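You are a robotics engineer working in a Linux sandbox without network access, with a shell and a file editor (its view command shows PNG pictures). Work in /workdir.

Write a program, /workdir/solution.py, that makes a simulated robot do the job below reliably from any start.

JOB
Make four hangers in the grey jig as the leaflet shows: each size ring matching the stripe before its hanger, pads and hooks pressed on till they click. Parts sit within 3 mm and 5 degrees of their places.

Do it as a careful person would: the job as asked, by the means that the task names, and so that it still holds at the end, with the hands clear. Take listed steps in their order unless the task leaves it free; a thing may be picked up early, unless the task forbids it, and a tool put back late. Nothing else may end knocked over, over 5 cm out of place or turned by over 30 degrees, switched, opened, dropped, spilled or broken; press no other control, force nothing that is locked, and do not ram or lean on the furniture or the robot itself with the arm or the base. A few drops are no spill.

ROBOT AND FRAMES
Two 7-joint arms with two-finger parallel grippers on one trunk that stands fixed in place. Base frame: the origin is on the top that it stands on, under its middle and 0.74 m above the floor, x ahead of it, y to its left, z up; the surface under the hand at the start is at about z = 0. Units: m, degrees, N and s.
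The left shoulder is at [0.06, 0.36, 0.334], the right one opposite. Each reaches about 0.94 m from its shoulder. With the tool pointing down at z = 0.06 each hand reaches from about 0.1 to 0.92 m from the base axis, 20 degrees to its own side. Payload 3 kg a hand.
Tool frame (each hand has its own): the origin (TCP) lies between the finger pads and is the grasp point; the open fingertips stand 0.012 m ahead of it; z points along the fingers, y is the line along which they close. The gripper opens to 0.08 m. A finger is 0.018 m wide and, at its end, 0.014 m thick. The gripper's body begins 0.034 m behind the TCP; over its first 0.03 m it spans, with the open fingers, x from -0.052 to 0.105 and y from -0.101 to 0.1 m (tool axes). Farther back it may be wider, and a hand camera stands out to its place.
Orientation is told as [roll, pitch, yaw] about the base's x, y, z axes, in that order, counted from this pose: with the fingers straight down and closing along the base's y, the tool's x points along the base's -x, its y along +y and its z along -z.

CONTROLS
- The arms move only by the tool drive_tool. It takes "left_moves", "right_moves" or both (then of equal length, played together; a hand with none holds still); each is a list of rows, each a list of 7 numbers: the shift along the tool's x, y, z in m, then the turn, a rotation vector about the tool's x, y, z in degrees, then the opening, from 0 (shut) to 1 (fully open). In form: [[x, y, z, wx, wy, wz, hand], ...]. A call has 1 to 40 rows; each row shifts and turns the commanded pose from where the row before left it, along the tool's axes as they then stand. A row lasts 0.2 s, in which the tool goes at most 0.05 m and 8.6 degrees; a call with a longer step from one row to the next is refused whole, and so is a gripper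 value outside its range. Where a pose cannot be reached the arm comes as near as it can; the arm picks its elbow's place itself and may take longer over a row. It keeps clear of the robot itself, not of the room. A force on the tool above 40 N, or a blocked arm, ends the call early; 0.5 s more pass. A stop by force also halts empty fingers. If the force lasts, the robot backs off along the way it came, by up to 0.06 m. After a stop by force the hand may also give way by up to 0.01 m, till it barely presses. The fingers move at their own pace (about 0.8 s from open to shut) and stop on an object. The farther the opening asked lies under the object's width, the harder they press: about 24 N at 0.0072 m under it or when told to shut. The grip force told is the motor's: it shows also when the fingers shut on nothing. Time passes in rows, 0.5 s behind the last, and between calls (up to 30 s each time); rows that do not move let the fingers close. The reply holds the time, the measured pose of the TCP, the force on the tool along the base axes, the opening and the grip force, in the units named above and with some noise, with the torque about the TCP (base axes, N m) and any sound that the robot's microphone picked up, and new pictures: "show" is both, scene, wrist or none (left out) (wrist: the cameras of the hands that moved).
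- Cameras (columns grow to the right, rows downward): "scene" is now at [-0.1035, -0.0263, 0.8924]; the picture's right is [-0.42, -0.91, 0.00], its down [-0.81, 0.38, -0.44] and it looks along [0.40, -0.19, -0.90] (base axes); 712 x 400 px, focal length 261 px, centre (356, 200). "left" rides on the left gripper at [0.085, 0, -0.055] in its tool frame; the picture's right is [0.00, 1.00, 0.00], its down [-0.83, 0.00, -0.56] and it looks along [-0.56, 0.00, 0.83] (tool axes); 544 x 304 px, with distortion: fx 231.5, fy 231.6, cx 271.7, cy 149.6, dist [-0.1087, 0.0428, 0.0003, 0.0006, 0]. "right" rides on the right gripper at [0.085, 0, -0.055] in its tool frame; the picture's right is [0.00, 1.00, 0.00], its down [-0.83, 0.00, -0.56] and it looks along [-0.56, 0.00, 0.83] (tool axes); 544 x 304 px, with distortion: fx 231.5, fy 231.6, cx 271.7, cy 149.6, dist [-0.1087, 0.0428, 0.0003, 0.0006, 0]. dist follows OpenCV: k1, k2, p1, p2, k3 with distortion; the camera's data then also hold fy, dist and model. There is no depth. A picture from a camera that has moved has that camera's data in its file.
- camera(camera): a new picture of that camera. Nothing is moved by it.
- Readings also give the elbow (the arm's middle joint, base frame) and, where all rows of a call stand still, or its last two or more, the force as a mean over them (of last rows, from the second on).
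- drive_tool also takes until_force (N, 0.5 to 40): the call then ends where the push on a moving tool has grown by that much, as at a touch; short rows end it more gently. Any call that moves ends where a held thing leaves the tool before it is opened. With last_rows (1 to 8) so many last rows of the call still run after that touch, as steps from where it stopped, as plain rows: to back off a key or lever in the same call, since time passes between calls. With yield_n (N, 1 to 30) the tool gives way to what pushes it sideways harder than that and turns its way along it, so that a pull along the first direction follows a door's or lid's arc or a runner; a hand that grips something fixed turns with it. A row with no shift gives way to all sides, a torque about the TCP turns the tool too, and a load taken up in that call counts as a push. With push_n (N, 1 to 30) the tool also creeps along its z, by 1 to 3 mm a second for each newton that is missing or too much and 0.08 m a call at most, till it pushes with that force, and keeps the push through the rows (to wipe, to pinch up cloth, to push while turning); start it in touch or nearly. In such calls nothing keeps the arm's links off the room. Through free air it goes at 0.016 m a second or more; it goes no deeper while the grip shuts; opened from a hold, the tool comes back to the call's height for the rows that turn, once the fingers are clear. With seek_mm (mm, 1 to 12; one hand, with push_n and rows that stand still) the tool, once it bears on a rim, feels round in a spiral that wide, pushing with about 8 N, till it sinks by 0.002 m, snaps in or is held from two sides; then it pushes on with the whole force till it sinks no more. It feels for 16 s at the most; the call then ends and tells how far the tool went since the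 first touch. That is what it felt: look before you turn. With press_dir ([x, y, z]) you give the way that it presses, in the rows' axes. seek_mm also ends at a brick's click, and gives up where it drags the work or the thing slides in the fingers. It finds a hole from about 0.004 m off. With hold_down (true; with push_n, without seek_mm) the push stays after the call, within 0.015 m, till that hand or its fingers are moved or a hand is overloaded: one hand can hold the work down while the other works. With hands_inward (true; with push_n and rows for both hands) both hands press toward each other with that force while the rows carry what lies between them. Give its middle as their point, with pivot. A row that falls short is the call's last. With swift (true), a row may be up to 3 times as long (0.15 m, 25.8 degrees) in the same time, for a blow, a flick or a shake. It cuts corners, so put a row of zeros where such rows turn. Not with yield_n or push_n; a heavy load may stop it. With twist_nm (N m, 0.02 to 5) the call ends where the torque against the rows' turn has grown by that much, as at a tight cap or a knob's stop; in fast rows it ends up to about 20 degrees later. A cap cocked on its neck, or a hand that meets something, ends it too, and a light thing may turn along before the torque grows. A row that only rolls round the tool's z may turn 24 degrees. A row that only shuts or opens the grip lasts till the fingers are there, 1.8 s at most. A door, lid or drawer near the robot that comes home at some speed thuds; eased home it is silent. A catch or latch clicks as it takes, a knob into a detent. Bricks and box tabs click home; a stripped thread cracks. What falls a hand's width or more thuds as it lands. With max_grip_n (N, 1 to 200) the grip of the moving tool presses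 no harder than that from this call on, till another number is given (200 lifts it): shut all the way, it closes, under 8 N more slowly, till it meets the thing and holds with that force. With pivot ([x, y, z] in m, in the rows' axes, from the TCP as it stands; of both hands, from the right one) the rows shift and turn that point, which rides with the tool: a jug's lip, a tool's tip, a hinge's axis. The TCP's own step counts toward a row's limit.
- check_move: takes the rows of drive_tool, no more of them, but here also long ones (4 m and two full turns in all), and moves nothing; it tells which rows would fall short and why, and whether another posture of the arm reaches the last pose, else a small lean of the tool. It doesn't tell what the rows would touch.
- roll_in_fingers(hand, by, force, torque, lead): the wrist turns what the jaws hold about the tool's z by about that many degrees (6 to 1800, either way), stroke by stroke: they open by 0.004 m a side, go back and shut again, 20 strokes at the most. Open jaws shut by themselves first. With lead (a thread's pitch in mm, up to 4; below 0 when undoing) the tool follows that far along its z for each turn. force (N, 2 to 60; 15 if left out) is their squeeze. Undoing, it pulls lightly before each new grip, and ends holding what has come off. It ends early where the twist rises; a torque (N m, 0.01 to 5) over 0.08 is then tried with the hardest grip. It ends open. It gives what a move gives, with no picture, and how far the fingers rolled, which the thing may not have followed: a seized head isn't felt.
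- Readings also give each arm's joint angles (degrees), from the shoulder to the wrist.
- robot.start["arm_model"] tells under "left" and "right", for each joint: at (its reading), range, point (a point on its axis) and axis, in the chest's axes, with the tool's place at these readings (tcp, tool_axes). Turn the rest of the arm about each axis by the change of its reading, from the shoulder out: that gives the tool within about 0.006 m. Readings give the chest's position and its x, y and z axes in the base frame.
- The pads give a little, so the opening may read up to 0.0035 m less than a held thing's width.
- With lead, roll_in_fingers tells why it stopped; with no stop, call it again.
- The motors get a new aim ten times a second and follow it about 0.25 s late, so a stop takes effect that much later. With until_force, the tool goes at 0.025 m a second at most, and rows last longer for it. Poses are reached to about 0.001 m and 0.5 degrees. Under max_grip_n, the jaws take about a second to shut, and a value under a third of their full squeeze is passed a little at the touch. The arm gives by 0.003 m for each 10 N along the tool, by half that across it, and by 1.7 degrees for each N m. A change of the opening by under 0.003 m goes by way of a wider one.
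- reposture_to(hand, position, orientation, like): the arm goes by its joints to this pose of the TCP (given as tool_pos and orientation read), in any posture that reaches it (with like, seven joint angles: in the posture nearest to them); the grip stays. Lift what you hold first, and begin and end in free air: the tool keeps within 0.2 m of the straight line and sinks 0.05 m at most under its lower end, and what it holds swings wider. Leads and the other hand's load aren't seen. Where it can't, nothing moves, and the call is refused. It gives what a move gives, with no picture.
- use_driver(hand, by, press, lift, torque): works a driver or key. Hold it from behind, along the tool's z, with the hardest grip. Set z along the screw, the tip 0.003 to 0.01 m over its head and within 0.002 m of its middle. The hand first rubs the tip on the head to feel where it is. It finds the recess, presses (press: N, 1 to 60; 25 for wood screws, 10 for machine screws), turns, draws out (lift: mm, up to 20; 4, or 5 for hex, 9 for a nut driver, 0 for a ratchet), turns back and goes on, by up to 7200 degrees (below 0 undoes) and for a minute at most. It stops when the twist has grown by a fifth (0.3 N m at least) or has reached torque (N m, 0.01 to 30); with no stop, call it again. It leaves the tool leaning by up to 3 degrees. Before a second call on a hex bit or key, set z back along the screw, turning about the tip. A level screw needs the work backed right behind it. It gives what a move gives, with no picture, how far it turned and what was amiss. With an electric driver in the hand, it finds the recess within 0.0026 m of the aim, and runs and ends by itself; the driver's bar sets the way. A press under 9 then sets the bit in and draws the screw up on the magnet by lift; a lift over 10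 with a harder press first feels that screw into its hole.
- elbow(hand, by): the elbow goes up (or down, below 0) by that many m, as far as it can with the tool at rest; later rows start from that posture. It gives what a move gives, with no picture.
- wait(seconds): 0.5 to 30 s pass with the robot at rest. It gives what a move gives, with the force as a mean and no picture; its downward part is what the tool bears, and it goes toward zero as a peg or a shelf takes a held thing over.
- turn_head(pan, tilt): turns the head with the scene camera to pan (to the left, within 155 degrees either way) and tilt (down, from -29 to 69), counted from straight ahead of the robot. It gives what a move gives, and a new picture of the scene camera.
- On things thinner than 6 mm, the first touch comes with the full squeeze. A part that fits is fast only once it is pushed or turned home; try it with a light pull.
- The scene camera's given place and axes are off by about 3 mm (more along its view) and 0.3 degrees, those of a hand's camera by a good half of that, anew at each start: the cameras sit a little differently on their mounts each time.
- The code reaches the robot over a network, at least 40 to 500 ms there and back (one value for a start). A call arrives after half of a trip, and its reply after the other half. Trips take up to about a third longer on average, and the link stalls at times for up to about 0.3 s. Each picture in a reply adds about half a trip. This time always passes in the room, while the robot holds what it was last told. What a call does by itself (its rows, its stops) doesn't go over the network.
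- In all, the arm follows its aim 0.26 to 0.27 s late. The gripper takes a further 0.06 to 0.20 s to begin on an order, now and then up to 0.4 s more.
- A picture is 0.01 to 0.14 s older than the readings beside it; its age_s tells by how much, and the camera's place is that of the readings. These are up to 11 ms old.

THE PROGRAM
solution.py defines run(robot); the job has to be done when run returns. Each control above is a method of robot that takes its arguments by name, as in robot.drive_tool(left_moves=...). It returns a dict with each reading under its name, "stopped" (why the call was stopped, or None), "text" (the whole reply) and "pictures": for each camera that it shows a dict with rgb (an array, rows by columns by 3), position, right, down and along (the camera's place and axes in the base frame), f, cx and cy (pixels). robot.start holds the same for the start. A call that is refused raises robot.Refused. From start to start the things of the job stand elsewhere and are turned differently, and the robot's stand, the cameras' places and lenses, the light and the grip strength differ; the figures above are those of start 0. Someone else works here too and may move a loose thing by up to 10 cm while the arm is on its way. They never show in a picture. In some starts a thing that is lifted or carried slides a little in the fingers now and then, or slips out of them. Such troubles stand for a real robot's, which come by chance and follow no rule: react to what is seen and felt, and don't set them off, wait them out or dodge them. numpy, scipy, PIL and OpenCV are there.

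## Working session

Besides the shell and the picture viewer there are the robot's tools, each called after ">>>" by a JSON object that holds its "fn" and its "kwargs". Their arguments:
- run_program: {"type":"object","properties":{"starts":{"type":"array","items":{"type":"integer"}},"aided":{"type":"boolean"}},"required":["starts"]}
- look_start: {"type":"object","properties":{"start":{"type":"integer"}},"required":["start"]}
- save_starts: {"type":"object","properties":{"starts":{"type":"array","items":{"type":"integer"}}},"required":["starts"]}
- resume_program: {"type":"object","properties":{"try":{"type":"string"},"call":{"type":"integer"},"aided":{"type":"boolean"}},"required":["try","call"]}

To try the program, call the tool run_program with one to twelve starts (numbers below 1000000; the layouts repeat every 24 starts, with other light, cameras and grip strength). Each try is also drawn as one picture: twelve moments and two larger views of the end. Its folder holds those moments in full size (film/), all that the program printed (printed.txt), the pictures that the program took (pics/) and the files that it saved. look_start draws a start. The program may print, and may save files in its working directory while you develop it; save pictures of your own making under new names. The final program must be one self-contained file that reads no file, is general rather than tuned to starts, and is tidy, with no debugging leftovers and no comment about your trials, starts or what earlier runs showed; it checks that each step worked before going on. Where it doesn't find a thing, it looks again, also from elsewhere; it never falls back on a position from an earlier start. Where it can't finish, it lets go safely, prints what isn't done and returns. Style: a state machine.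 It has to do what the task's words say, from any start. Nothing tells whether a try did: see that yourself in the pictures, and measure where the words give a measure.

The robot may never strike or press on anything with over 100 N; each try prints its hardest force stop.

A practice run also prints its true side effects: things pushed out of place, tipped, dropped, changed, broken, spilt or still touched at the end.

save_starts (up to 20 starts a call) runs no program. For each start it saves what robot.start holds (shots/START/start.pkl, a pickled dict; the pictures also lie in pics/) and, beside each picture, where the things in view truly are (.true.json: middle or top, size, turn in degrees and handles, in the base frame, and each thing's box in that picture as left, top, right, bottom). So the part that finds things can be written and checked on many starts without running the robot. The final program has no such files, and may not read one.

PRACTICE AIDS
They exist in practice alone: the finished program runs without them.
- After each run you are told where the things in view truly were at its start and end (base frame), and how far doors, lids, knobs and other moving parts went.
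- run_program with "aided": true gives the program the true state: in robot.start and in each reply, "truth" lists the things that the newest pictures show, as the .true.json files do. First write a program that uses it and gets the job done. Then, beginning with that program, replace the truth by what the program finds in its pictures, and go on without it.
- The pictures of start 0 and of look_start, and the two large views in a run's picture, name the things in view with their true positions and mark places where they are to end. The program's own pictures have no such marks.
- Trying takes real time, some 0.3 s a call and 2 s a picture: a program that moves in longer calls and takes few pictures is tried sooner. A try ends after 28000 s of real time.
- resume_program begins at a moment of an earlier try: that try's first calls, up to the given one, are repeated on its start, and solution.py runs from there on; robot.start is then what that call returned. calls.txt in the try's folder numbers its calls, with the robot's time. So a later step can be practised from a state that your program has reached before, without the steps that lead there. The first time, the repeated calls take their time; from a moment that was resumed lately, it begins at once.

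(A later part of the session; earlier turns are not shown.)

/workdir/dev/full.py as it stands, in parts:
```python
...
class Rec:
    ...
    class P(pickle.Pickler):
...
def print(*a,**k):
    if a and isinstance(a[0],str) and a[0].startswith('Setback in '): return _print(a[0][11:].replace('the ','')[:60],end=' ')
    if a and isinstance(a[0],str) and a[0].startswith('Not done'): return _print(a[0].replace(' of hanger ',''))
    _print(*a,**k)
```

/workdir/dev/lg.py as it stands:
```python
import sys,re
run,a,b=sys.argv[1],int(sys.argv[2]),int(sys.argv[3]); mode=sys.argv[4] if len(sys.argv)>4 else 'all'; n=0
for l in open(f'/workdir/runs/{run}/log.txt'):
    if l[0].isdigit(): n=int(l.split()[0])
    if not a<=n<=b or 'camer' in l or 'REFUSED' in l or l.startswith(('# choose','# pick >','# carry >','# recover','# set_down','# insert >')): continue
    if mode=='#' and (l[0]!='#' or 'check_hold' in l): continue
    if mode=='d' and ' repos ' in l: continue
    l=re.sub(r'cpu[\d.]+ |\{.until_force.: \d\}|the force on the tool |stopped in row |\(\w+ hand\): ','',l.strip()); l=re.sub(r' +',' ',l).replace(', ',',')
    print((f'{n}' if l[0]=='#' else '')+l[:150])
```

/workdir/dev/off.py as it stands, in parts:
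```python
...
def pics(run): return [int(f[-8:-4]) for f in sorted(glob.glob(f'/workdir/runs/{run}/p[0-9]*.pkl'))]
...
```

>>> {"fn": "run_program", "kwargs": {"starts": [28,30,31,44,47,35,37,38], "aided": true}}

```text
start 28: the program ran to its end; ended at 1734 s after 970 calls; force stops 0; side effects: none; picture: runs/029_start28/film.png
truly, at the start (base frame, m): white hanger body middle [0.302, 0.145, 0.051], turned -90.0 degrees; yellow size ring middle [0.174, -0.003, 0.006], turned 31.0 degrees; white hanger body middle [0.346, 0.145, 0.051], turned -90.0 degrees; red size ring middle [0.094, 0.115, 0.006], turned -38.0 degrees; white hanger body middle [0.39, 0.145, 0.051], turned -90.0 degrees; green size ring middle [0.21, 0.19, 0.01], turned -16.0 degrees; white hanger body middle [0.434, 0.145, 0.051], turned -90.0 degrees; blue size ring middle [0.135, 0.164, 0.006], turned -26.0 degrees; grey shoulder pad middle [0.182, -0.238, 0.009], turned -46.0 degrees; grey shoulder pad middle [0.448, -0.57, 0.012], turned -103.0 degrees; black swivel hook middle [0.356, -0.449, 0.043], turned 114.0 degrees; grey shoulder pad middle [0.371, -0.604, 0.017], turned 135.0 degrees; grey shoulder pad middle [0.29, -0.51, 0.017], turned -123.0 degrees; grey shoulder pad middle [0.42, -0.443, 0.017], turned -16.0 degrees; grey shoulder pad middle [0.327, -0.677, 0.009], turned 13.0 degrees; black swivel hook middle [0.438, -0.335, 0.043], turned -108.0 degrees
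truly, at the end (base frame, m): white hanger body middle [0.251, -0.16, 0.055], turned -90.0 degrees; yellow size ring middle [0.251, -0.161, 0.08], turned 28.0 degrees; white hanger body middle [0.307, -0.159, 0.055], turned -90.0 degrees; red size ring middle [0.308, -0.16, 0.08], turned -33.0 degrees; white hanger body middle [0.363, -0.159, 0.055], turned -90.0 degrees; green size ring middle [0.363, -0.16, 0.08], turned 1.0 degrees; white hanger body middle [0.419, -0.16, 0.055], turned -90.0 degrees; blue size ring middle [0.419, -0.16, 0.08], turned 124.0 degrees; grey shoulder pad middle [0.251, -0.26, 0.039], turned -90.0 degrees; grey shoulder pad middle [0.363, -0.259, 0.039], turned -90.0 degrees; black swivel hook middle [0.363, -0.159, 0.121], turned -90.0 degrees; grey shoulder pad middle [0.307, -0.059, 0.039], turned -90.0 degrees; grey shoulder pad middle [0.363, -0.059, 0.039], turned -90.0 degrees; black swivel hook middle [0.307, -0.159, 0.121], turned -90.0 degrees; grey shoulder pad middle [0.419, -0.06, 0.039], turned -90.0 degrees; grey shoulder pad middle [0.307, -0.259, 0.039], turned 90.0 degrees
[139] stage pad t0 [153] carry: stopped (right hand): held thing left tool; commanded [154] [154] replan: pad slid in fingers [154] stage pad t46 [155] [155] carry: pad slipped out of fingers [163] inspect: no pad is to be seen where it was [240] pick: pad is not where it was [249] inspect: no pad is to be seen where it was [278] stage pad t31 [351] stage pad t90 [364] [364] carry: pad slid in fingers [364] stage pad t90 [377] stage pad t90 [428] inspect: no pad is to be seen where it was [503] stage hook t0 [505] pick: right arm cannot reach down [510] stage hook t0 [513] pick: right arm cannot reach down [525] stage hook t0 [527] pick: right arm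 cannot reach down [537] stage hook t0 [563] stage pad t0 [655] stage pad t90 [683] stage pad t90 [799] carry: stopped (right hand): held thing left tool; commanded [810] inspect: no ring is to be seen where it was All four hangers are made.
calls 970 real 1852 cpu 277

start 30: the program ran to its end; ended at 1198 s after 620 calls; force stops 0; side effects: none; picture: runs/029_start30/film.png
truly, at the start (base frame, m): white hanger body middle [0.302, 0.245, 0.051], turned -90.0 degrees; yellow size ring middle [0.231, 0.403, 0.006], turned -44.0 degrees; white hanger body middle [0.346, 0.245, 0.051], turned -90.0 degrees; red size ring middle [0.213, 0.121, 0.011], turned -85.0 degrees; white hanger body middle [0.39, 0.245, 0.051], turned -90.0 degrees; green size ring middle [0.163, 0.395, 0.006], turned 68.0 degrees; white hanger body middle [0.434, 0.245, 0.051], turned -90.0 degrees; blue size ring middle [0.168, 0.045, 0.006], turned -14.0 degrees; grey shoulder pad middle [0.348, -0.369, 0.017], turned 61.0 degrees; grey shoulder pad middle [0.465, -0.54, 0.009], turned -20.0 degrees; grey shoulder pad middle [0.168, -0.34, 0.009], turned 83.0 degrees; grey shoulder pad middle [0.213, -0.25, 0.012], turned 102.0 degrees; black swivel hook middle [0.174, -0.162, 0.035], turned -72.0 degrees; grey shoulder pad middle [0.444, -0.254, 0.016], turned -8.0 degrees; grey shoulder pad middle [0.362, -0.299, 0.017], turned 92.0 degrees; grey shoulder pad middle [0.42, -0.355, 0.017], turned -3.0 degrees
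truly, at the end (base frame, m): white hanger body middle [0.307, -0.06, 0.055], turned -90.0 degrees; yellow size ring middle [0.231, 0.403, 0.006], turned -44.0 degrees; white hanger body middle [0.252, -0.061, 0.055], turned -90.0 degrees; red size ring middle [0.213, 0.121, 0.011], turned -84.0 degrees; white hanger body middle [0.363, -0.06, 0.055], turned -90.0 degrees; green size ring middle [0.163, 0.395, 0.006], turned 68.0 degrees; white hanger body middle [0.419, -0.06, 0.055], turned -90.0 degrees; blue size ring middle [0.168, 0.045, 0.006], turned -14.0 degrees; grey shoulder pad middle [0.363, 0.04, 0.039], turned 90.0 degrees; grey shoulder pad middle [0.364, -0.16, 0.039], turned 90.0 degrees; black swivel hook middle [0.298, -0.45, 0.043], turned -91.0 degrees; grey shoulder pad middle [0.153, -0.344, 0.009], turned 103.0 degrees; grey shoulder pad middle [0.308, -0.16, 0.039], turned -90.0 degrees; black swivel hook middle [0.174, -0.162, 0.035], turned -72.0 degrees; grey shoulder pad middle [0.42, -0.16, 0.039], turned 90.0 degrees; grey shoulder pad middle [0.307, 0.04, 0.039], turned 89.0 degrees
[198] stage hook t0 [225] pick: pad is not where it was [236] inspect: no pad is to be seen where it was [322] stage pad t0 [372] stage pad t23 [429] stage pad t0 [447] carry: stopped (left hand): held thing left tool; commanded  [448] [448] replan: pad slid in fingers [448] stage pad t1 [449] [449] carry: pad slipped out of fingers [460] inspect: no pad is to be seen where it was [506] plan: there is no way to take pad [512] plan: there is no way to take pad [519] plan: there is no way to take pad [525] plan: there is no way to take pad [532] plan: there is no way to take pad [538] plan: there is no way to take pad Not done: pad4, ring1, ring2, ring3, ring4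, hook1, hook2, hook3, hook4
calls 620 real 1283 cpu 225

start 31: the program ran to its end; ended at 1251 s after 698 calls; force stops 0; side effects: none; picture: runs/029_start31/film.png
truly, at the start (base frame, m): white hanger body middle [0.295, 0.449, 0.051], turned -92.0 degrees; white hanger body middle [0.339, 0.447, 0.051], turned -92.0 degrees; white hanger body middle [0.383, 0.446, 0.051], turned -92.0 degrees; white hanger body middle [0.427, 0.445, 0.051], turned -92.0 degrees; blue size ring middle [0.22, 0.341, 0.014], turned 116.0 degrees; grey shoulder pad middle [0.148, -0.145, 0.009], turned 114.0 degrees; grey shoulder pad middle [0.071, -0.166, 0.009], turned -147.0 degrees; black swivel hook middle [0.111, 0.157, 0.035], turned -76.0 degrees; grey shoulder pad middle [0.47, -0.288, 0.009], turned 64.0 degrees; grey shoulder pad middle [0.422, -0.19, 0.017], turned -55.0 degrees; black swivel hook middle [0.376, -0.356, 0.035], turned -30.0 degrees; grey shoulder pad middle [0.326, -0.191, 0.017], turned -98.0 degrees; grey shoulder pad middle [0.428, -0.055, 0.017], turned -15.0 degrees; black swivel hook middle [0.361, -0.268, 0.043], turned 99.0 degrees; grey shoulder pad middle [0.259, -0.139, 0.017], turned -55.0 degrees; grey shoulder pad middle [0.372, -0.145, 0.017], turned -94.0 degrees
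truly, at the end (base frame, m): white hanger body middle [0.251, 0.14, 0.055], turned -90.0 degrees; yellow size ring middle [0.251, 0.14, 0.08], turned -167.0 degrees; white hanger body middle [0.307, 0.14, 0.055], turned 90.0 degrees; red size ring middle [0.307, 0.14, 0.08], turned -45.0 degrees; white hanger body middle [0.363, 0.14, 0.055], turned -90.0 degrees; green size ring middle [0.363, 0.139, 0.08], turned -68.0 degrees; white hanger body middle [0.419, 0.14, 0.055], turned -90.0 degrees; blue size ring middle [0.419, 0.14, 0.08], turned 111.0 degrees; grey shoulder pad middle [0.419, 0.04, 0.039], turned 90.0 degrees; grey shoulder pad middle [0.419, 0.24, 0.039], turned -90.0 degrees; black swivel hook middle [0.363, 0.14, 0.121], turned -90.0 degrees; grey shoulder pad middle [0.307, 0.24, 0.039], turned -90.0 degrees; grey shoulder pad middle [0.251, 0.24, 0.039], turned 90.0 degrees; black swivel hook middle [0.251, 0.14, 0.121], turned -90.0 degrees; grey shoulder pad middle [0.363, 0.24, 0.039], turned -90.0 degrees; grey shoulder pad middle [0.363, 0.04, 0.039], turned -90.0 degrees
[111] carry: left arm cannot reach down [191] pick: pad is not where it was [204] inspect: no pad is to be seen where it was [340] stage pad t0 [384] stage pad t0 [463] stage ring t0 [532] pick: left hand met something All four hangers are made.
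calls 698 real 1294 cpu 112

start 44: the program ran to its end; ended at 1543 s after 787 calls; force stops 0; side effects: none; picture: runs/029_start44/film.png
truly, at the start (base frame, m): white hanger body middle [0.302, 0.445, 0.051], turned -90.0 degrees; yellow size ring middle [0.483, 0.439, 0.006], turned -103.0 degrees; white hanger body middle [0.346, 0.445, 0.051], turned -90.0 degrees; red size ring middle [0.174, 0.317, 0.006], turned 171.0 degrees; white hanger body middle [0.39, 0.445, 0.051], turned -90.0 degrees; green size ring middle [0.119, 0.081, 0.006], turned 122.0 degrees; white hanger body middle [0.434, 0.445, 0.051], turned -90.0 degrees; blue size ring middle [0.305, 0.62, 0.006], turned -52.0 degrees; grey shoulder pad middle [0.268, -0.145, 0.017], turned 60.0 degrees; grey shoulder pad middle [0.313, -0.291, 0.017], turned 152.0 degrees; black swivel hook middle [0.467, 0.13, 0.035], turned 89.0 degrees; grey shoulder pad middle [0.17, -0.212, 0.009], turned -147.0 degrees; grey shoulder pad middle [0.479, -0.279, 0.009], turned 91.0 degrees; black swivel hook middle [0.472, -0.162, 0.035], turned 59.0 degrees; grey shoulder pad middle [0.186, -0.074, 0.009], turned 9.0 degrees; grey shoulder pad middle [0.311, -0.033, 0.017], turned 4.0 degrees
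truly, at the end (base frame, m): white hanger body middle [0.307, 0.14, 0.055], turned -90.0 degrees; white hanger body middle [0.251, 0.14, 0.055], turned -90.0 degrees; red size ring middle [0.152, 0.319, 0.006], turned 93.0 degrees; white hanger body middle [0.363, 0.14, 0.055], turned -90.0 degrees; white hanger body middle [0.419, 0.14, 0.055], turned -90.0 degrees; grey shoulder pad middle [0.419, 0.24, 0.039], turned 90.0 degrees; grey shoulder pad middle [0.362, 0.24, 0.039], turned 90.0 degrees; black swivel hook middle [0.467, 0.13, 0.035], turned 89.0 degrees; grey shoulder pad middle [0.307, 0.04, 0.039], turned -90.0 degrees; grey shoulder pad middle [0.251, 0.24, 0.039], turned -90.0 degrees; black swivel hook middle [0.371, -0.12, 0.024], turned -2.0 degrees; grey shoulder pad middle [0.418, 0.04, 0.039], turned 90.0 degrees; grey shoulder pad middle [0.251, 0.04, 0.039], turned -89.0 degrees; black swivel hook middle [0.162, -0.151, 0.035], turned 156.0 degrees; grey shoulder pad middle [0.363, 0.04, 0.039], turned -90.0 degrees; grey shoulder pad middle [0.307, 0.24, 0.039], turned 90.0 degrees
[274] stage pad t0 [352] stage hook t0 [384] stage hook t0 [411] stage pad t0 [449] carry: stopped (right hand): held thing left tool; commanded [458] inspect: no pad is to be seen where it was [465] stage pad t89 [491] inspect: no pad is to be seen where it was [506] pick: pad is not where it was [516] stage pad t166 [540] stage pad t91 [621] plan: there is no way to take ring [627] plan: there is no way to take ring [657] stage ring t180 [700] plan: there is no way to take ring [706] plan: there is no way to take ring [714] plan: there is no way to take ring [721] stage ring t180 [731] pick: fingers did not close on ring as planned [739] plan: there is no way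 to take ring [749] plan: there is no way to take ring [761] plan: there is no way to take ring [773] plan: there is no way to take ring [785] plan: there is no way to take ring Not done: ring3, hook1, hook2, hook3, hook4
calls 787 real 1665 cpu 286

start 47: the program ran to its end; ended at 1704 s after 724 calls; force stops 0; side effects: none; picture: runs/029_start47/film.png
truly, at the start (base frame, m): white hanger body middle [0.302, 0.245, 0.051], turned -90.0 degrees; yellow size ring middle [0.156, -0.119, 0.006], turned 58.0 degrees; white hanger body middle [0.346, 0.245, 0.051], turned -90.0 degrees; red size ring middle [0.109, 0.195, 0.006], turned -147.0 degrees; white hanger body middle [0.39, 0.245, 0.051], turned -90.0 degrees; green size ring middle [0.367, 0.435, 0.006], turned 39.0 degrees; white hanger body middle [0.434, 0.245, 0.051], turned -90.0 degrees; blue size ring middle [0.086, 0.252, 0.006], turned 80.0 degrees; grey shoulder pad middle [0.453, -0.404, 0.014], turned 165.0 degrees; grey shoulder pad middle [0.312, -0.388, 0.017], turned -152.0 degrees; black swivel hook middle [0.091, -0.051, 0.035], turned 133.0 degrees; grey shoulder pad middle [0.4, -0.567, 0.009], turned 1.0 degrees; grey shoulder pad middle [0.303, -0.564, 0.009], turned -32.0 degrees; black swivel hook middle [0.455, -0.288, 0.035], turned -4.0 degrees; grey shoulder pad middle [0.467, -0.539, 0.009], turned 135.0 degrees; grey shoulder pad middle [0.358, -0.5, 0.017], turned -81.0 degrees
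truly, at the end (base frame, m): white hanger body middle [0.309, -0.061, 0.055], turned -91.0 degrees; yellow size ring middle [0.156, -0.119, 0.006], turned 58.0 degrees; white hanger body middle [0.421, -0.061, 0.055], turned 90.0 degrees; red size ring middle [0.109, 0.195, 0.006], turned -147.0 degrees; white hanger body middle [0.253, -0.061, 0.055], turned -90.0 degrees; green size ring middle [0.367, 0.435, 0.006], turned 39.0 degrees; white hanger body middle [0.365, -0.061, 0.055], turned -90.0 degrees; blue size ring middle [0.086, 0.252, 0.006], turned 80.0 degrees; grey shoulder pad middle [0.453, -0.404, 0.014], turned 165.0 degrees; grey shoulder pad middle [0.42, -0.161, 0.039], turned -90.0 degrees; black swivel hook middle [0.091, -0.051, 0.035], turned 133.0 degrees; grey shoulder pad middle [0.364, 0.039, 0.056], turned -90.0 degrees; black swivel hook middle [0.455, -0.288, 0.035], turned -4.0 degrees; grey shoulder pad middle [0.467, -0.539, 0.009], turned 135.0 degrees; grey shoulder pad middle [0.364, -0.161, 0.039], turned -90.0 degrees; black swivel hook middle [0.222, -0.321, 0.043], turned 80.0 degrees
[74] insert: body of hanger 1 did not go home [90] insert: body of hanger 1 did not go home [106] insert: body of hanger 1 did not go home [122] insert: body of hanger 1 did not go home [138] insert: body of hanger 1 did not go home [154] insert: body of hanger 1 did not go home [170] insert: body of hanger 1 did not go home [186] insert: body of hanger 1 did not go home [202] insert: body of hanger 1 did not go home [218] insert: body of hanger 1 did not go home [234] insert: body of hanger 1 did not go home [250] insert: body of hanger 1 did not go home [266] insert: body of hanger 1 did not go home [282] insert: body of hanger 1 did not go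 home [298] insert: body of hanger 1 did not go home [299] [299] replan: body slipped out of fingers [553] release: pad of hanger 2 is not in its place [561] inspect: no pad is to be seen where it was [593] insert: pad of hanger 2 did not go home [594] stage pad t0 [638] insert: pad of hanger 2 did not go home [639] stage pad t0 [677] insert: pad of hanger 2 did not go home [678] stage pad t0 [719] insert: pad of hanger 2 did not go home Not done: pad2, pad3, pad3, pad4, pad4, ring1, ring2, ring3, ring4, hook1, hook2, hook3, hook4
calls 724 real 1951 cpu 70

start 35: the program ran to its end; ended at 1428 s after 761 calls; force stops 0; side effects: none; picture: runs/029_start35/film.png
truly, at the start (base frame, m): white hanger body middle [0.302, 0.345, 0.051], turned -90.0 degrees; yellow size ring middle [0.164, 0.244, 0.006], turned -98.0 degrees; white hanger body middle [0.346, 0.345, 0.051], turned -90.0 degrees; white hanger body middle [0.39, 0.345, 0.051], turned -90.0 degrees; green size ring middle [0.122, 0.032, 0.006], turned -54.0 degrees; white hanger body middle [0.434, 0.345, 0.051], turned -90.0 degrees; blue size ring middle [0.139, 0.201, 0.006], turned 110.0 degrees; grey shoulder pad middle [0.332, -0.418, 0.012], turned 34.0 degrees; grey shoulder pad middle [0.159, -0.208, 0.009], turned -43.0 degrees; black swivel hook middle [0.403, -0.214, 0.043], turned -14.0 degrees; grey shoulder pad middle [0.472, -0.333, 0.009], turned -140.0 degrees; grey shoulder pad middle [0.3, -0.207, 0.017], turned 127.0 degrees; black swivel hook middle [0.165, -0.128, 0.035], turned 94.0 degrees; grey shoulder pad middle [0.395, -0.489, 0.009], turned -167.0 degrees; grey shoulder pad middle [0.252, -0.453, 0.009], turned -149.0 degrees; black swivel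 hook middle [0.389, -0.145, 0.043], turned -155.0 degrees
truly, at the end (base frame, m): white hanger body middle [0.307, 0.04, 0.055], turned -90.0 degrees; yellow size ring middle [0.251, 0.04, 0.08], turned -86.0 degrees; white hanger body middle [0.419, 0.04, 0.055], turned -90.0 degrees; red size ring middle [0.307, 0.04, 0.08], turned -80.0 degrees; white hanger body middle [0.251, 0.04, 0.055], turned -90.0 degrees; green size ring middle [0.362, 0.039, 0.08], turned -53.0 degrees; white hanger body middle [0.363, 0.04, 0.055], turned -90.0 degrees; blue size ring middle [0.419, 0.04, 0.08], turned 99.0 degrees; grey shoulder pad middle [0.307, 0.14, 0.039], turned -90.0 degrees; grey shoulder pad middle [0.419, -0.06, 0.039], turned -90.0 degrees; black swivel hook middle [0.251, 0.04, 0.121], turned -90.0 degrees; grey shoulder pad middle [0.251, -0.06, 0.039], turned -90.0 degrees; grey shoulder pad middle [0.419, 0.14, 0.039], turned 90.0 degrees; black swivel hook middle [0.363, 0.04, 0.121], turned -90.0 degrees; grey shoulder pad middle [0.363, -0.06, 0.039], turned -91.0 degrees; grey shoulder pad middle [0.363, 0.14, 0.039], turned -90.0 degrees
[145] stage pad t0 [201] stage hook t0 [327] stage pad t0 [334] pick: pad is not where it was [341] stage pad t0 [393] stage pad t33 [438] stage pad t0 [595] stage ring t180 All four hangers are made.
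calls 761 real 1448 cpu 165

start 37: the program ran to its end; ended at 1567 s after 801 calls; force stops 0; side effects: none; picture: runs/029_start37/film.png
truly, at the start (base frame, m): white hanger body middle [0.302, 0.445, 0.051], turned -90.0 degrees; white hanger body middle [0.346, 0.445, 0.051], turned -90.0 degrees; red size ring middle [0.262, 0.469, 0.014], turned -69.0 degrees; white hanger body middle [0.39, 0.445, 0.051], turned -90.0 degrees; green size ring middle [0.159, 0.117, 0.006], turned 24.0 degrees; white hanger body middle [0.434, 0.445, 0.051], turned -90.0 degrees; blue size ring middle [0.302, 0.619, 0.006], turned -86.0 degrees; grey shoulder pad middle [0.168, -0.209, 0.009], turned 101.0 degrees; grey shoulder pad middle [0.454, -0.05, 0.014], turned 166.0 degrees; black swivel hook middle [0.322, -0.217, 0.043], turned -6.0 degrees; grey shoulder pad middle [0.414, -0.367, 0.009], turned -163.0 degrees; grey shoulder pad middle [0.448, -0.258, 0.015], turned 163.0 degrees; black swivel hook middle [0.331, -0.386, 0.035], turned -155.0 degrees; grey shoulder pad middle [0.17, -0.091, 0.009], turned 174.0 degrees; grey shoulder pad middle [0.327, -0.142, 0.017], turned 71.0 degrees; black swivel hook middle [0.274, -0.089, 0.043], turned 45.0 degrees
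truly, at the end (base frame, m): white hanger body middle [0.363, 0.14, 0.055], turned -90.0 degrees; yellow size ring middle [0.251, 0.141, 0.08], turned -45.0 degrees; white hanger body middle [0.419, 0.14, 0.055], turned -90.0 degrees; red size ring middle [0.307, 0.141, 0.08], turned -60.0 degrees; white hanger body middle [0.251, 0.14, 0.055], turned -90.0 degrees; green size ring middle [0.363, 0.14, 0.08], turned 27.0 degrees; white hanger body middle [0.307, 0.14, 0.055], turned -90.0 degrees; blue size ring middle [0.418, 0.14, 0.08], turned -116.0 degrees; grey shoulder pad middle [0.419, 0.04, 0.039], turned -90.0 degrees; grey shoulder pad middle [0.251, 0.04, 0.039], turned -90.0 degrees; black swivel hook middle [0.251, 0.14, 0.121], turned -90.0 degrees; grey shoulder pad middle [0.419, 0.24, 0.039], turned -90.0 degrees; grey shoulder pad middle [0.363, 0.24, 0.039], turned 90.0 degrees; black swivel hook middle [0.419, 0.14, 0.121], turned -90.0 degrees; grey shoulder pad middle [0.363, 0.04, 0.039], turned -90.0 degrees; grey shoulder pad middle [0.307, 0.04, 0.039], turned 90.0 degrees
[239] stage pad t0 [248] pick: left hand met something [255] stage pad t0 [264] pick: left hand met something [302] stage pad t12 [356] pick: right hand met something [368] pick: right hand met something [381] pick: right hand met something [386] stage pad t0 [395] pick: left hand met something [409] pick: right hand met something [414] stage pad t0 [423] pick: left hand met something [430] stage pad t0 [439] pick: left hand met something [454] pick: right hand met something [466] pick: right hand met something [471] stage pad t0 [480] pick: left hand met something [495] pick: right hand met something [500] stage pad t0 [593] stage ring t0 All four hangers are made.
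calls 801 real 1515 cpu 169

start 38: the program ran to its end; ended at 1152 s after 680 calls; force stops 0; side effects: none; picture: runs/029_start38/film.png
truly, at the start (base frame, m): white hanger body middle [0.302, 0.345, 0.051], turned -90.0 degrees; yellow size ring middle [0.482, 0.355, 0.006], turned -65.0 degrees; white hanger body middle [0.346, 0.345, 0.051], turned -90.0 degrees; red size ring middle [0.191, 0.339, 0.006], turned -156.0 degrees; white hanger body middle [0.39, 0.345, 0.051], turned -90.0 degrees; green size ring middle [0.188, 0.047, 0.006], turned 57.0 degrees; white hanger body middle [0.434, 0.345, 0.051], turned -90.0 degrees; blue size ring middle [0.262, 0.406, 0.014], turned 46.0 degrees; grey shoulder pad middle [0.449, -0.183, 0.014], turned -1.0 degrees; grey shoulder pad middle [0.162, -0.142, 0.009], turned -155.0 degrees; black swivel hook middle [0.387, -0.447, 0.035], turned 133.0 degrees; grey shoulder pad middle [0.124, -0.066, 0.009], turned 164.0 degrees; black swivel hook middle [0.375, -0.201, 0.043], turned 153.0 degrees; grey shoulder pad middle [0.228, -0.192, 0.017], turned -50.0 degrees; grey shoulder pad middle [0.321, -0.376, 0.017], turned -45.0 degrees; black swivel hook middle [0.31, -0.303, 0.043], turned 168.0 degrees
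truly, at the end (base frame, m): white hanger body middle [0.307, 0.04, 0.055], turned -90.0 degrees; yellow size ring middle [0.251, 0.04, 0.08], turned -17.0 degrees; white hanger body middle [0.419, 0.04, 0.055], turned -90.0 degrees; red size ring middle [0.308, 0.04, 0.08], turned -141.0 degrees; white hanger body middle [0.251, 0.04, 0.055], turned -90.0 degrees; green size ring middle [0.363, 0.04, 0.08], turned 59.0 degrees; white hanger body middle [0.363, 0.04, 0.055], turned -90.0 degrees; blue size ring middle [0.419, 0.039, 0.08], turned 54.0 degrees; grey shoulder pad middle [0.307, 0.14, 0.039], turned -90.0 degrees; grey shoulder pad middle [0.419, -0.06, 0.039], turned -90.0 degrees; black swivel hook middle [0.307, 0.04, 0.121], turned -91.0 degrees; grey shoulder pad middle [0.251, -0.06, 0.039], turned 91.0 degrees; grey shoulder pad middle [0.363, 0.14, 0.039], turned -90.0 degrees; black swivel hook middle [0.363, 0.04, 0.121], turned -91.0 degrees; grey shoulder pad middle [0.419, 0.14, 0.039], turned -90.0 degrees; grey shoulder pad middle [0.363, -0.06, 0.039], turned -90.0 degrees
[226] stage pad t0 [300] stage pad t25 [376] stage pad t0 [504] stage ring t0 [630] stage hook t0 All four hangers are made.
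calls 680 real 1163 cpu 104
```

```bash
cd /workdir; python dev/lg.py 029_start47 44 92 d; python dev/lg.py 029_start47 296 330 '#'
```

```text
47# inspect > plan body[0.346 0.245 0.051] yaw-90 tilt0 c0.68 TRUE d[ 0.2 -0.2 0. ] yaw-90 tilt0
47# plan > pick body[0.346 0.245 0.051] yaw-90 tilt0 c0.68 right w12 open21 roughFalse lean[0,0] -> body of hanger 1 [ 0.419 -0.06 0.012]
51 drive r {'max_grip_n': 200} 96.6 [0.3456,0.2454,0.1403] [0.0,0.0,90.1] [0.4,0.7,0.0] 0.0212
52 check r
53 drive r 99.5 [0.3458,0.2448,0.098] [0.0,0.0,90.1] [-0.6,0.1,0.4] 0.0212
55 drive r 102.2 [0.3459,0.2445,0.063] [0.0,0.0,90.1] [0.3,0.0,-0.3] 0.0212
56 drive r {'max_grip_n': 200} 103.4 [0.3455,0.2443,0.063] [0.0,0.0,90.0] [0.0,-0.3,0.3] 0.0117
57 drive r 105.6 [0.3457,0.2455,0.0981] [0.0,0.0,90.0] [-0.8,-0.2,0.5] 0.0111
58 drive r 106.8 [0.3462,0.2458,0.141] [0.0,0.0,89.5] [0.1,0.8,-0.3] 0.0111
58# lift > carry body[0.346 0.245 0.051] yaw-90 tilt0 c0.68
60# check_hold > None body[ 0.419 -0.059 0.128] yaw-90 tilt0 c0.68 TRUE d[ 15.1 304. -76.8] yaw-90 tilt0
61 check r
62 drive r 112.7 [0.4187,-0.0597,0.1026] [-0.1,0.0,90.1] [-0.2,0.1,-1.0] 0.0111
62# check_hold > None body[ 0.419 -0.059 0.091] yaw-90 tilt0 c0.68 TRUE d[ 15.3 303.8 -39.6] yaw-90 tilt0
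63 drive r 114.3 [0.4198,-0.0594,0.0898] [0.3,-0.3,89.7] [0.2,2.9,0.2] 0.0111 4 changed by as much as was asked; the commanded pose now l
64 drive r 115.5 [0.4196,-0.0597,0.0902] [-0.1,-0.2,90.0] [0.7,2.2,1.9] 0.0111 3 changed by as much as was asked; the commanded pose now l
65 drive r {'seek_mm': 4,'push_n': 10} 118.5 [0.4197,-0.0604,0.0841] [0.1,-0.1,89.8] [0.0,0.4,0.9] 0.0111 3 it sank and bears again,or is held from tw
66 drive r 119.5 [0.4195,-0.0606,0.0915] [0.1,-0.1,89.7] [0.0,1.2,-0.4] 0.0111
66# check_hold > None body[ 0.419 -0.06 0.079] yaw-90 tilt0 c0.68 TRUE d[ 14.5 304.7 -28.5] yaw-90 tilt0
67 drive r 120.8 [0.4188,-0.059,0.0873] [0.2,0.5,90.1] [-0.6,-3.4,-0.5] 0.0111 2 changed by as much as was asked; the commanded pose now l
68 drive r 122.1 [0.4198,-0.0598,0.0847] [0.0,-0.3,90.1] [-1.3,-2.8,1.1] 0.0111 4 changed by as much as was asked; the commanded pose now l
69 drive r {'seek_mm': 5,'push_n': 10} 128.5 [0.4209,-0.0611,0.0836] [-0.4,-0.9,90.3] [-0.1,1.1,0.4] 0.0111 3 it sank and bears again,or is held from 
70 drive r 129.6 [0.4194,-0.058,0.0923] [0.1,0.3,90.0] [-0.2,-2.7,-0.1] 0.0111
70# check_hold > None body[ 0.419 -0.057 0.08 ] yaw-90 tilt0 c0.68 TRUE d[ 14.6 302.2 -29.3] yaw-90 tilt0
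71 drive r 130.8 [0.4194,-0.0594,0.0889] [0.0,0.0,90.1] [-0.3,0.3,-0.4] 0.0111 2 changed by as much as was asked; the commanded pose now l
72 drive r 131.9 [0.4193,-0.0596,0.0892] [0.1,0.0,90.1] [-0.4,1.2,0.5] 0.0111 3 changed by as much as was asked; the commanded pose now l
73 drive r {'seek_mm': 5,'push_n': 10} 149.9 [0.4166,-0.0608,0.0808] [-0.7,0.0,89.9] [1.0,3.2,4.1] 0.0111 {'the right tool went since the first touch'
74 drive r 151.1 [0.418,-0.0638,0.0896] [0.3,-0.5,90.1] [0.4,4.3,-0.4] 0.0111
74# check_hold > None body[ 0.418 -0.063 0.078] yaw-90 tilt1 c0.68 TRUE d[ 16.1 307.8 -26.6] yaw-90 tilt0
74# TROUBLE insert the body of hanger 1 did not go home body[ 0.418 -0.063 0.078] yaw-90 tilt1 c0.68 TRUE d[ 16.1 307.8 -26.6] yaw-90 tilt0
75 drive r 152.3 [0.4193,-0.0608,0.1405] [0.1,0.7,89.6] [1.3,-0.2,0.1] 0.0111
75# check_hold > None body[ 0.419 -0.06 0.128] yaw-90 tilt1 c0.68 TRUE d[ 14.7 305.1 -77.5] yaw-90 tilt0
75# replan > carry body[ 0.419 -0.06 0.128] yaw-90 tilt1 c0.68 right w12 open21 roughFalse lean[0,0] -> body of hanger 1 [ 0.419 -0.06 0.012]
76# check_hold > None body[ 0.419 -0.06 0.128] yaw-90 tilt0 c0.68 TRUE d[ 14.5 305. -77.3] yaw-90 tilt0
77 check r
78 drive r 156.2 [0.419,-0.0608,0.1011] [-0.1,-0.3,90.1] [-0.2,-0.5,-0.5] 0.0111
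78# check_hold > None body[ 0.419 -0.06 0.089] yaw-90 tilt0 c0.68 TRUE d[ 15. 304.9 -38.1] yaw-90 tilt0
79 drive r 157.6 [0.4194,-0.0611,0.0865] [0.2,0.4,89.9] [-1.2,0.0,-0.6] 0.0111
80 drive r 158.8 [0.4197,-0.0606,0.0864] [0.1,0.0,89.9] [0.7,-0.5,1.2] 0.0111 4 changed by as much as was asked; the commanded pose now l
81 drive r {'seek_mm': 4,'push_n': 10} 163.2 [0.4193,-0.061,0.0807] [-0.4,0.2,90.1] [-0.2,-0.5,1.0] 0.0111 3 it sank and bears again,or is held from t
82 drive r 164.4 [0.42,-0.0604,0.0918] [0.1,0.1,90.1] [0.6,-0.9,-1.0] 0.0111
82# check_hold > None body[ 0.42 -0.06 0.08] yaw-90 tilt0 c0.68 TRUE d[ 14. 304.6 -28.8] yaw-90 tilt0
83 drive r 165.5 [0.4189,-0.0599,0.0897] [0.1,0.1,90.1] [0.6,0.0,0.0] 0.0111 2 changed by as much as was asked; the commanded pose now l
84 drive r 166.7 [0.4194,-0.0599,0.0896] [0.1,0.1,90.1] [0.3,0.8,-0.6] 0.0111 3 changed by as much as was asked; the commanded pose now l
85 drive r {'seek_mm': 5,'push_n': 10} 169.8 [0.4198,-0.0609,0.0806] [0.3,0.6,90.2] [0.0,0.0,0.4] 0.0111 3 it sank and bears again,or is held from two
86 drive r 171.0 [0.4195,-0.0589,0.0905] [0.3,0.7,90.1] [0.0,-2.3,-1.2] 0.0111
86# check_hold > None body[ 0.419 -0.058 0.078] yaw-90 tilt1 c0.68 TRUE d[ 14.6 303.2 -27.5] yaw-90 tilt0
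87 drive r 172.0 [0.4193,-0.0619,0.0872] [-0.3,-0.9,89.9] [0.2,1.5,-0.2] 0.0111
88 drive r 173.4 [0.4189,-0.062,0.0874] [-0.5,-0.5,90.0] [-0.1,4.1,-0.4] 0.0111 4 changed by as much as was asked; the commanded pose now l
89 drive r {'seek_mm': 5,'push_n': 10} 191.4 [0.4206,-0.0607,0.0806] [0.5,2.3,89.6] [0.8,-4.7,8.1] 0.0111 {'the right tool went since the first touch'
90 drive r 192.6 [0.4179,-0.0627,0.0889] [0.5,-0.2,90.4] [-0.8,0.5,-0.6] 0.0111
90# check_hold > None body[ 0.418 -0.062 0.077] yaw-90 tilt1 c0.68 TRUE d[ 16.2 306.8 -25.9] yaw-90 tilt0
90# TROUBLE insert the body of hanger 1 did not go home body[ 0.418 -0.062 0.077] yaw-90 tilt1 c0.68 TRUE d[ 16.2 306.8 -25.9] yaw-90 tilt0
91 drive r 193.8 [0.4185,-0.0605,0.1406] [0.0,0.0,89.8] [0.0,-0.2,-0.2] 0.0111
91# check_hold > None body[ 0.419 -0.06 0.129] yaw-90 tilt0 c0.68 TRUE d[ 15.5 304.6 -77.6] yaw-90 tilt0
91# replan > carry body[ 0.419 -0.06 0.129] yaw-90 tilt0 c0.68 right w12 open21 roughFalse lean[0,0] -> body of hanger 1 [ 0.419 -0.06 0.012]
92# check_hold > None body[ 0.419 -0.06 0.128] yaw-90 tilt0 c0.68 TRUE d[ 15.3 304.6 -77.3] yaw-90 tilt0
298# TROUBLE insert the body of hanger 1 did not go home body[ 0.419 -0.064 0.078] yaw-90 tilt1 c0.68 TRUE d[ 14.9 309.2 -26.5] yaw-90 tilt0
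299# TROUBLE replan the body slipped out of the fingers body[ 0.42 -0.061 0.128] yaw-90 tilt1 c0.68 TRUE d[ 14.1 306.3 -76.9] yaw-90 tilt0
304# inspect > plan body[ 0.421 -0.06 0.061] yaw89 tilt2 c0.67 TRUE d[-0.1 0.1 0.3] yaw-91 tilt2
304# plan > pick body[ 0.421 -0.06 0.061] yaw89 tilt2 c0.67 right w12 open28 roughFalse lean[12,10] -> body of hanger 1 [ 0.419 -0.06 0.012]
313# lift > carry body[ 0.421 -0.06 0.061] yaw89 tilt2 c0.67
323# release > choose body[ 0.419 -0.06 0.055] yaw-90 tilt0 c0.67 TRUE d[ 1.8 -2.1 0. ] yaw89 tilt0
328# inspect > plan body[0.434 0.245 0.051] yaw-90 tilt0 c0.65 TRUE d[0. 0.1 0. ] yaw-90 tilt0
328# plan > pick body[0.434 0.245 0.051] yaw-90 tilt0 c0.65 left w12 open21 roughFalse lean[0,0] -> body of hanger 2 [ 0.363 -0.06 0.012]
```

```bash
cd /workdir/dev; export OMP_NUM_THREADS=1 OPENBLAS_NUM_THREADS=1; grep -n "^5[89] \|^6[0-2] " ../runs/029_start47/log.txt | cut -c1-200; python - <<'E'
from off import *
run='029_start47'; P=pics(run); print(P[15:40])
E
python lg.py 029_start47 314 323 d; python lg.py 029_start47 535 562 d
```

```text
64:58 drive r  106.8 [0.3462, 0.2458, 0.141] [0.0, 0.0, 89.5] [0.1, 0.8, -0.3] 0.0111   
66:59 repos r  108.4 [0.3827, 0.0932, 0.1905] [-0.4, 1.1, 91.1] [0.4, 0.7, -0.1] 0.0111   off1 [45, 13, 10, 125, -5, 44, -33]
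67:60 repos r  109.8 [0.4189, -0.0599, 0.1398] [-0.2, 0.0, 90.1] [0.2, -0.1, 0.0] 0.0111   off3 [34, 6, 6, 144, -2, 30, -49]
69:61 check r         
70:62 drive r {'until_force': 4} 112.7 [0.4187, -0.0597, 0.1026] [-0.1, 0.0, 90.1] [-0.2, 0.1, -1.0] 0.0111   
[37, 39, 41, 45, 47, 54, 302, 304, 309, 323, 326, 328, 333, 347, 349, 352, 360, 374, 418, 420, 425, 439, 444, 446, 451]
315# check_hold > None body[ 0.42 -0.06 0.128] yaw-90 tilt0 c0.67 TRUE d[ 1.4 -0.3 -66.6] yaw-91 tilt2
316 check r
317 drive r 857.9 [0.4192,-0.0597,0.102] [0.0,9.9,90.2] [0.3,-0.9,-0.8] 0.0116
317# check_hold > None body[ 0.419 -0.06 0.09 ] yaw-90 tilt0 c0.67 TRUE d[ 1.8 -0.3 -28.8] yaw-91 tilt2
318 drive r 859.3 [0.4195,-0.0602,0.0862] [-0.2,9.5,90.2] [-0.3,-0.9,-0.7] 0.0116
319 drive r 861.5 [0.4194,-0.0597,0.0773] [0.3,9.4,90.3] [-0.6,-0.3,0.3] 0.0116 8 changed by as much as was asked; the commanded pose now l
320 drive r {'seek_mm': 4,'push_n': 10} 869.5 [0.4211,-0.0623,0.0672] [-0.2,11.2,89.2] [0.8,-0.5,1.4] 0.0116 3 it sank and bears again,or is held from
321 drive r {'max_grip_n': 200} 870.7 [0.4211,-0.0624,0.0671] [-0.2,11.2,89.2] [-1.0,0.7,-0.1] 0.0276
322 drive r 872.1 [0.4191,-0.0596,0.14] [0.1,9.8,90.0] [-0.7,0.1,-0.3] 0.0276
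323# release > choose body[ 0.419 -0.06 0.055] yaw-90 tilt0 c0.67 TRUE d[ 1.8 -2.1 0. ] yaw89 tilt0
535 drive r {'max_grip_n': 200} 1189.2 [0.3031,-0.5639,0.0156] [-0.1,-11.7,147.3] [0.3,0.4,0.8] 0.0205
536 drive r 1191.4 [0.3023,-0.5638,0.0514] [0.1,-12.1,147.3] [-0.2,-0.6,0.7] 0.0205
537 drive r 1192.6 [0.3022,-0.5642,0.1014] [0.1,-12.1,147.2] [0.0,-0.8,-0.8] 0.0205
537# lift > carry pad[ 0.302 -0.564 0.008] yaw147 tilt0 c0.62
539# check_hold > None pad[0.363 0.039 0.093] yaw-90 tilt0 c0.62 TRUE d[ 0.6 -200.4 -54.4] yaw-90 tilt0
540 check r
541 drive r 1199.2 [0.3631,0.0406,0.081] [0.1,-12.1,-90.0] [-0.4,0.0,-0.1] 0.0205
541# check_hold > None pad[0.363 0.04 0.074] yaw-90 tilt0 c0.62 TRUE d[ 0.9 -201.1 -34.9] yaw-90 tilt0
542 drive r 1200.3 [0.3634,0.0405,0.0689] [-0.4,-11.5,-90.0] [-0.4,0.2,0.5] 0.0205
543 drive r 1202.5 [0.3631,0.0407,0.0591] [0.2,-11.6,-90.1] [-0.5,0.1,0.5] 0.0205 8 changed by as much as was asked; the commanded pose now l
544 drive r {'seek_mm': 4,'push_n': 10} 1213.5 [0.3662,0.0386,0.0453] [-0.1,-11.8,-90.1] [0.4,-0.1,1.0] 0.0205 3 it sank and bears again,or is held fr
545 drive r {'max_grip_n': 200} 1214.5 [0.3661,0.0386,0.0452] [-0.1,-11.8,-90.1] [0.2,-0.3,0.6] 0.0365
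546 drive r 1215.9 [0.3634,0.0401,0.101] [0.0,-11.8,-90.1] [0.2,-1.0,0.5] 0.0365
553# TROUBLE release the pad of hanger 2 is not in its place pad[0.363 0.04 0.038] yaw-90 tilt0 c0.62 TRUE d[ 2.7 -2.1 0.5] yaw90 tilt0
561# TROUBLE inspect no pad is to be seen where it was pad[0.363 0.04 0.038] yaw-90 tilt0 c0.62 TRUE d[ 2.7 -2.1 0.5] yaw90 tilt0
```

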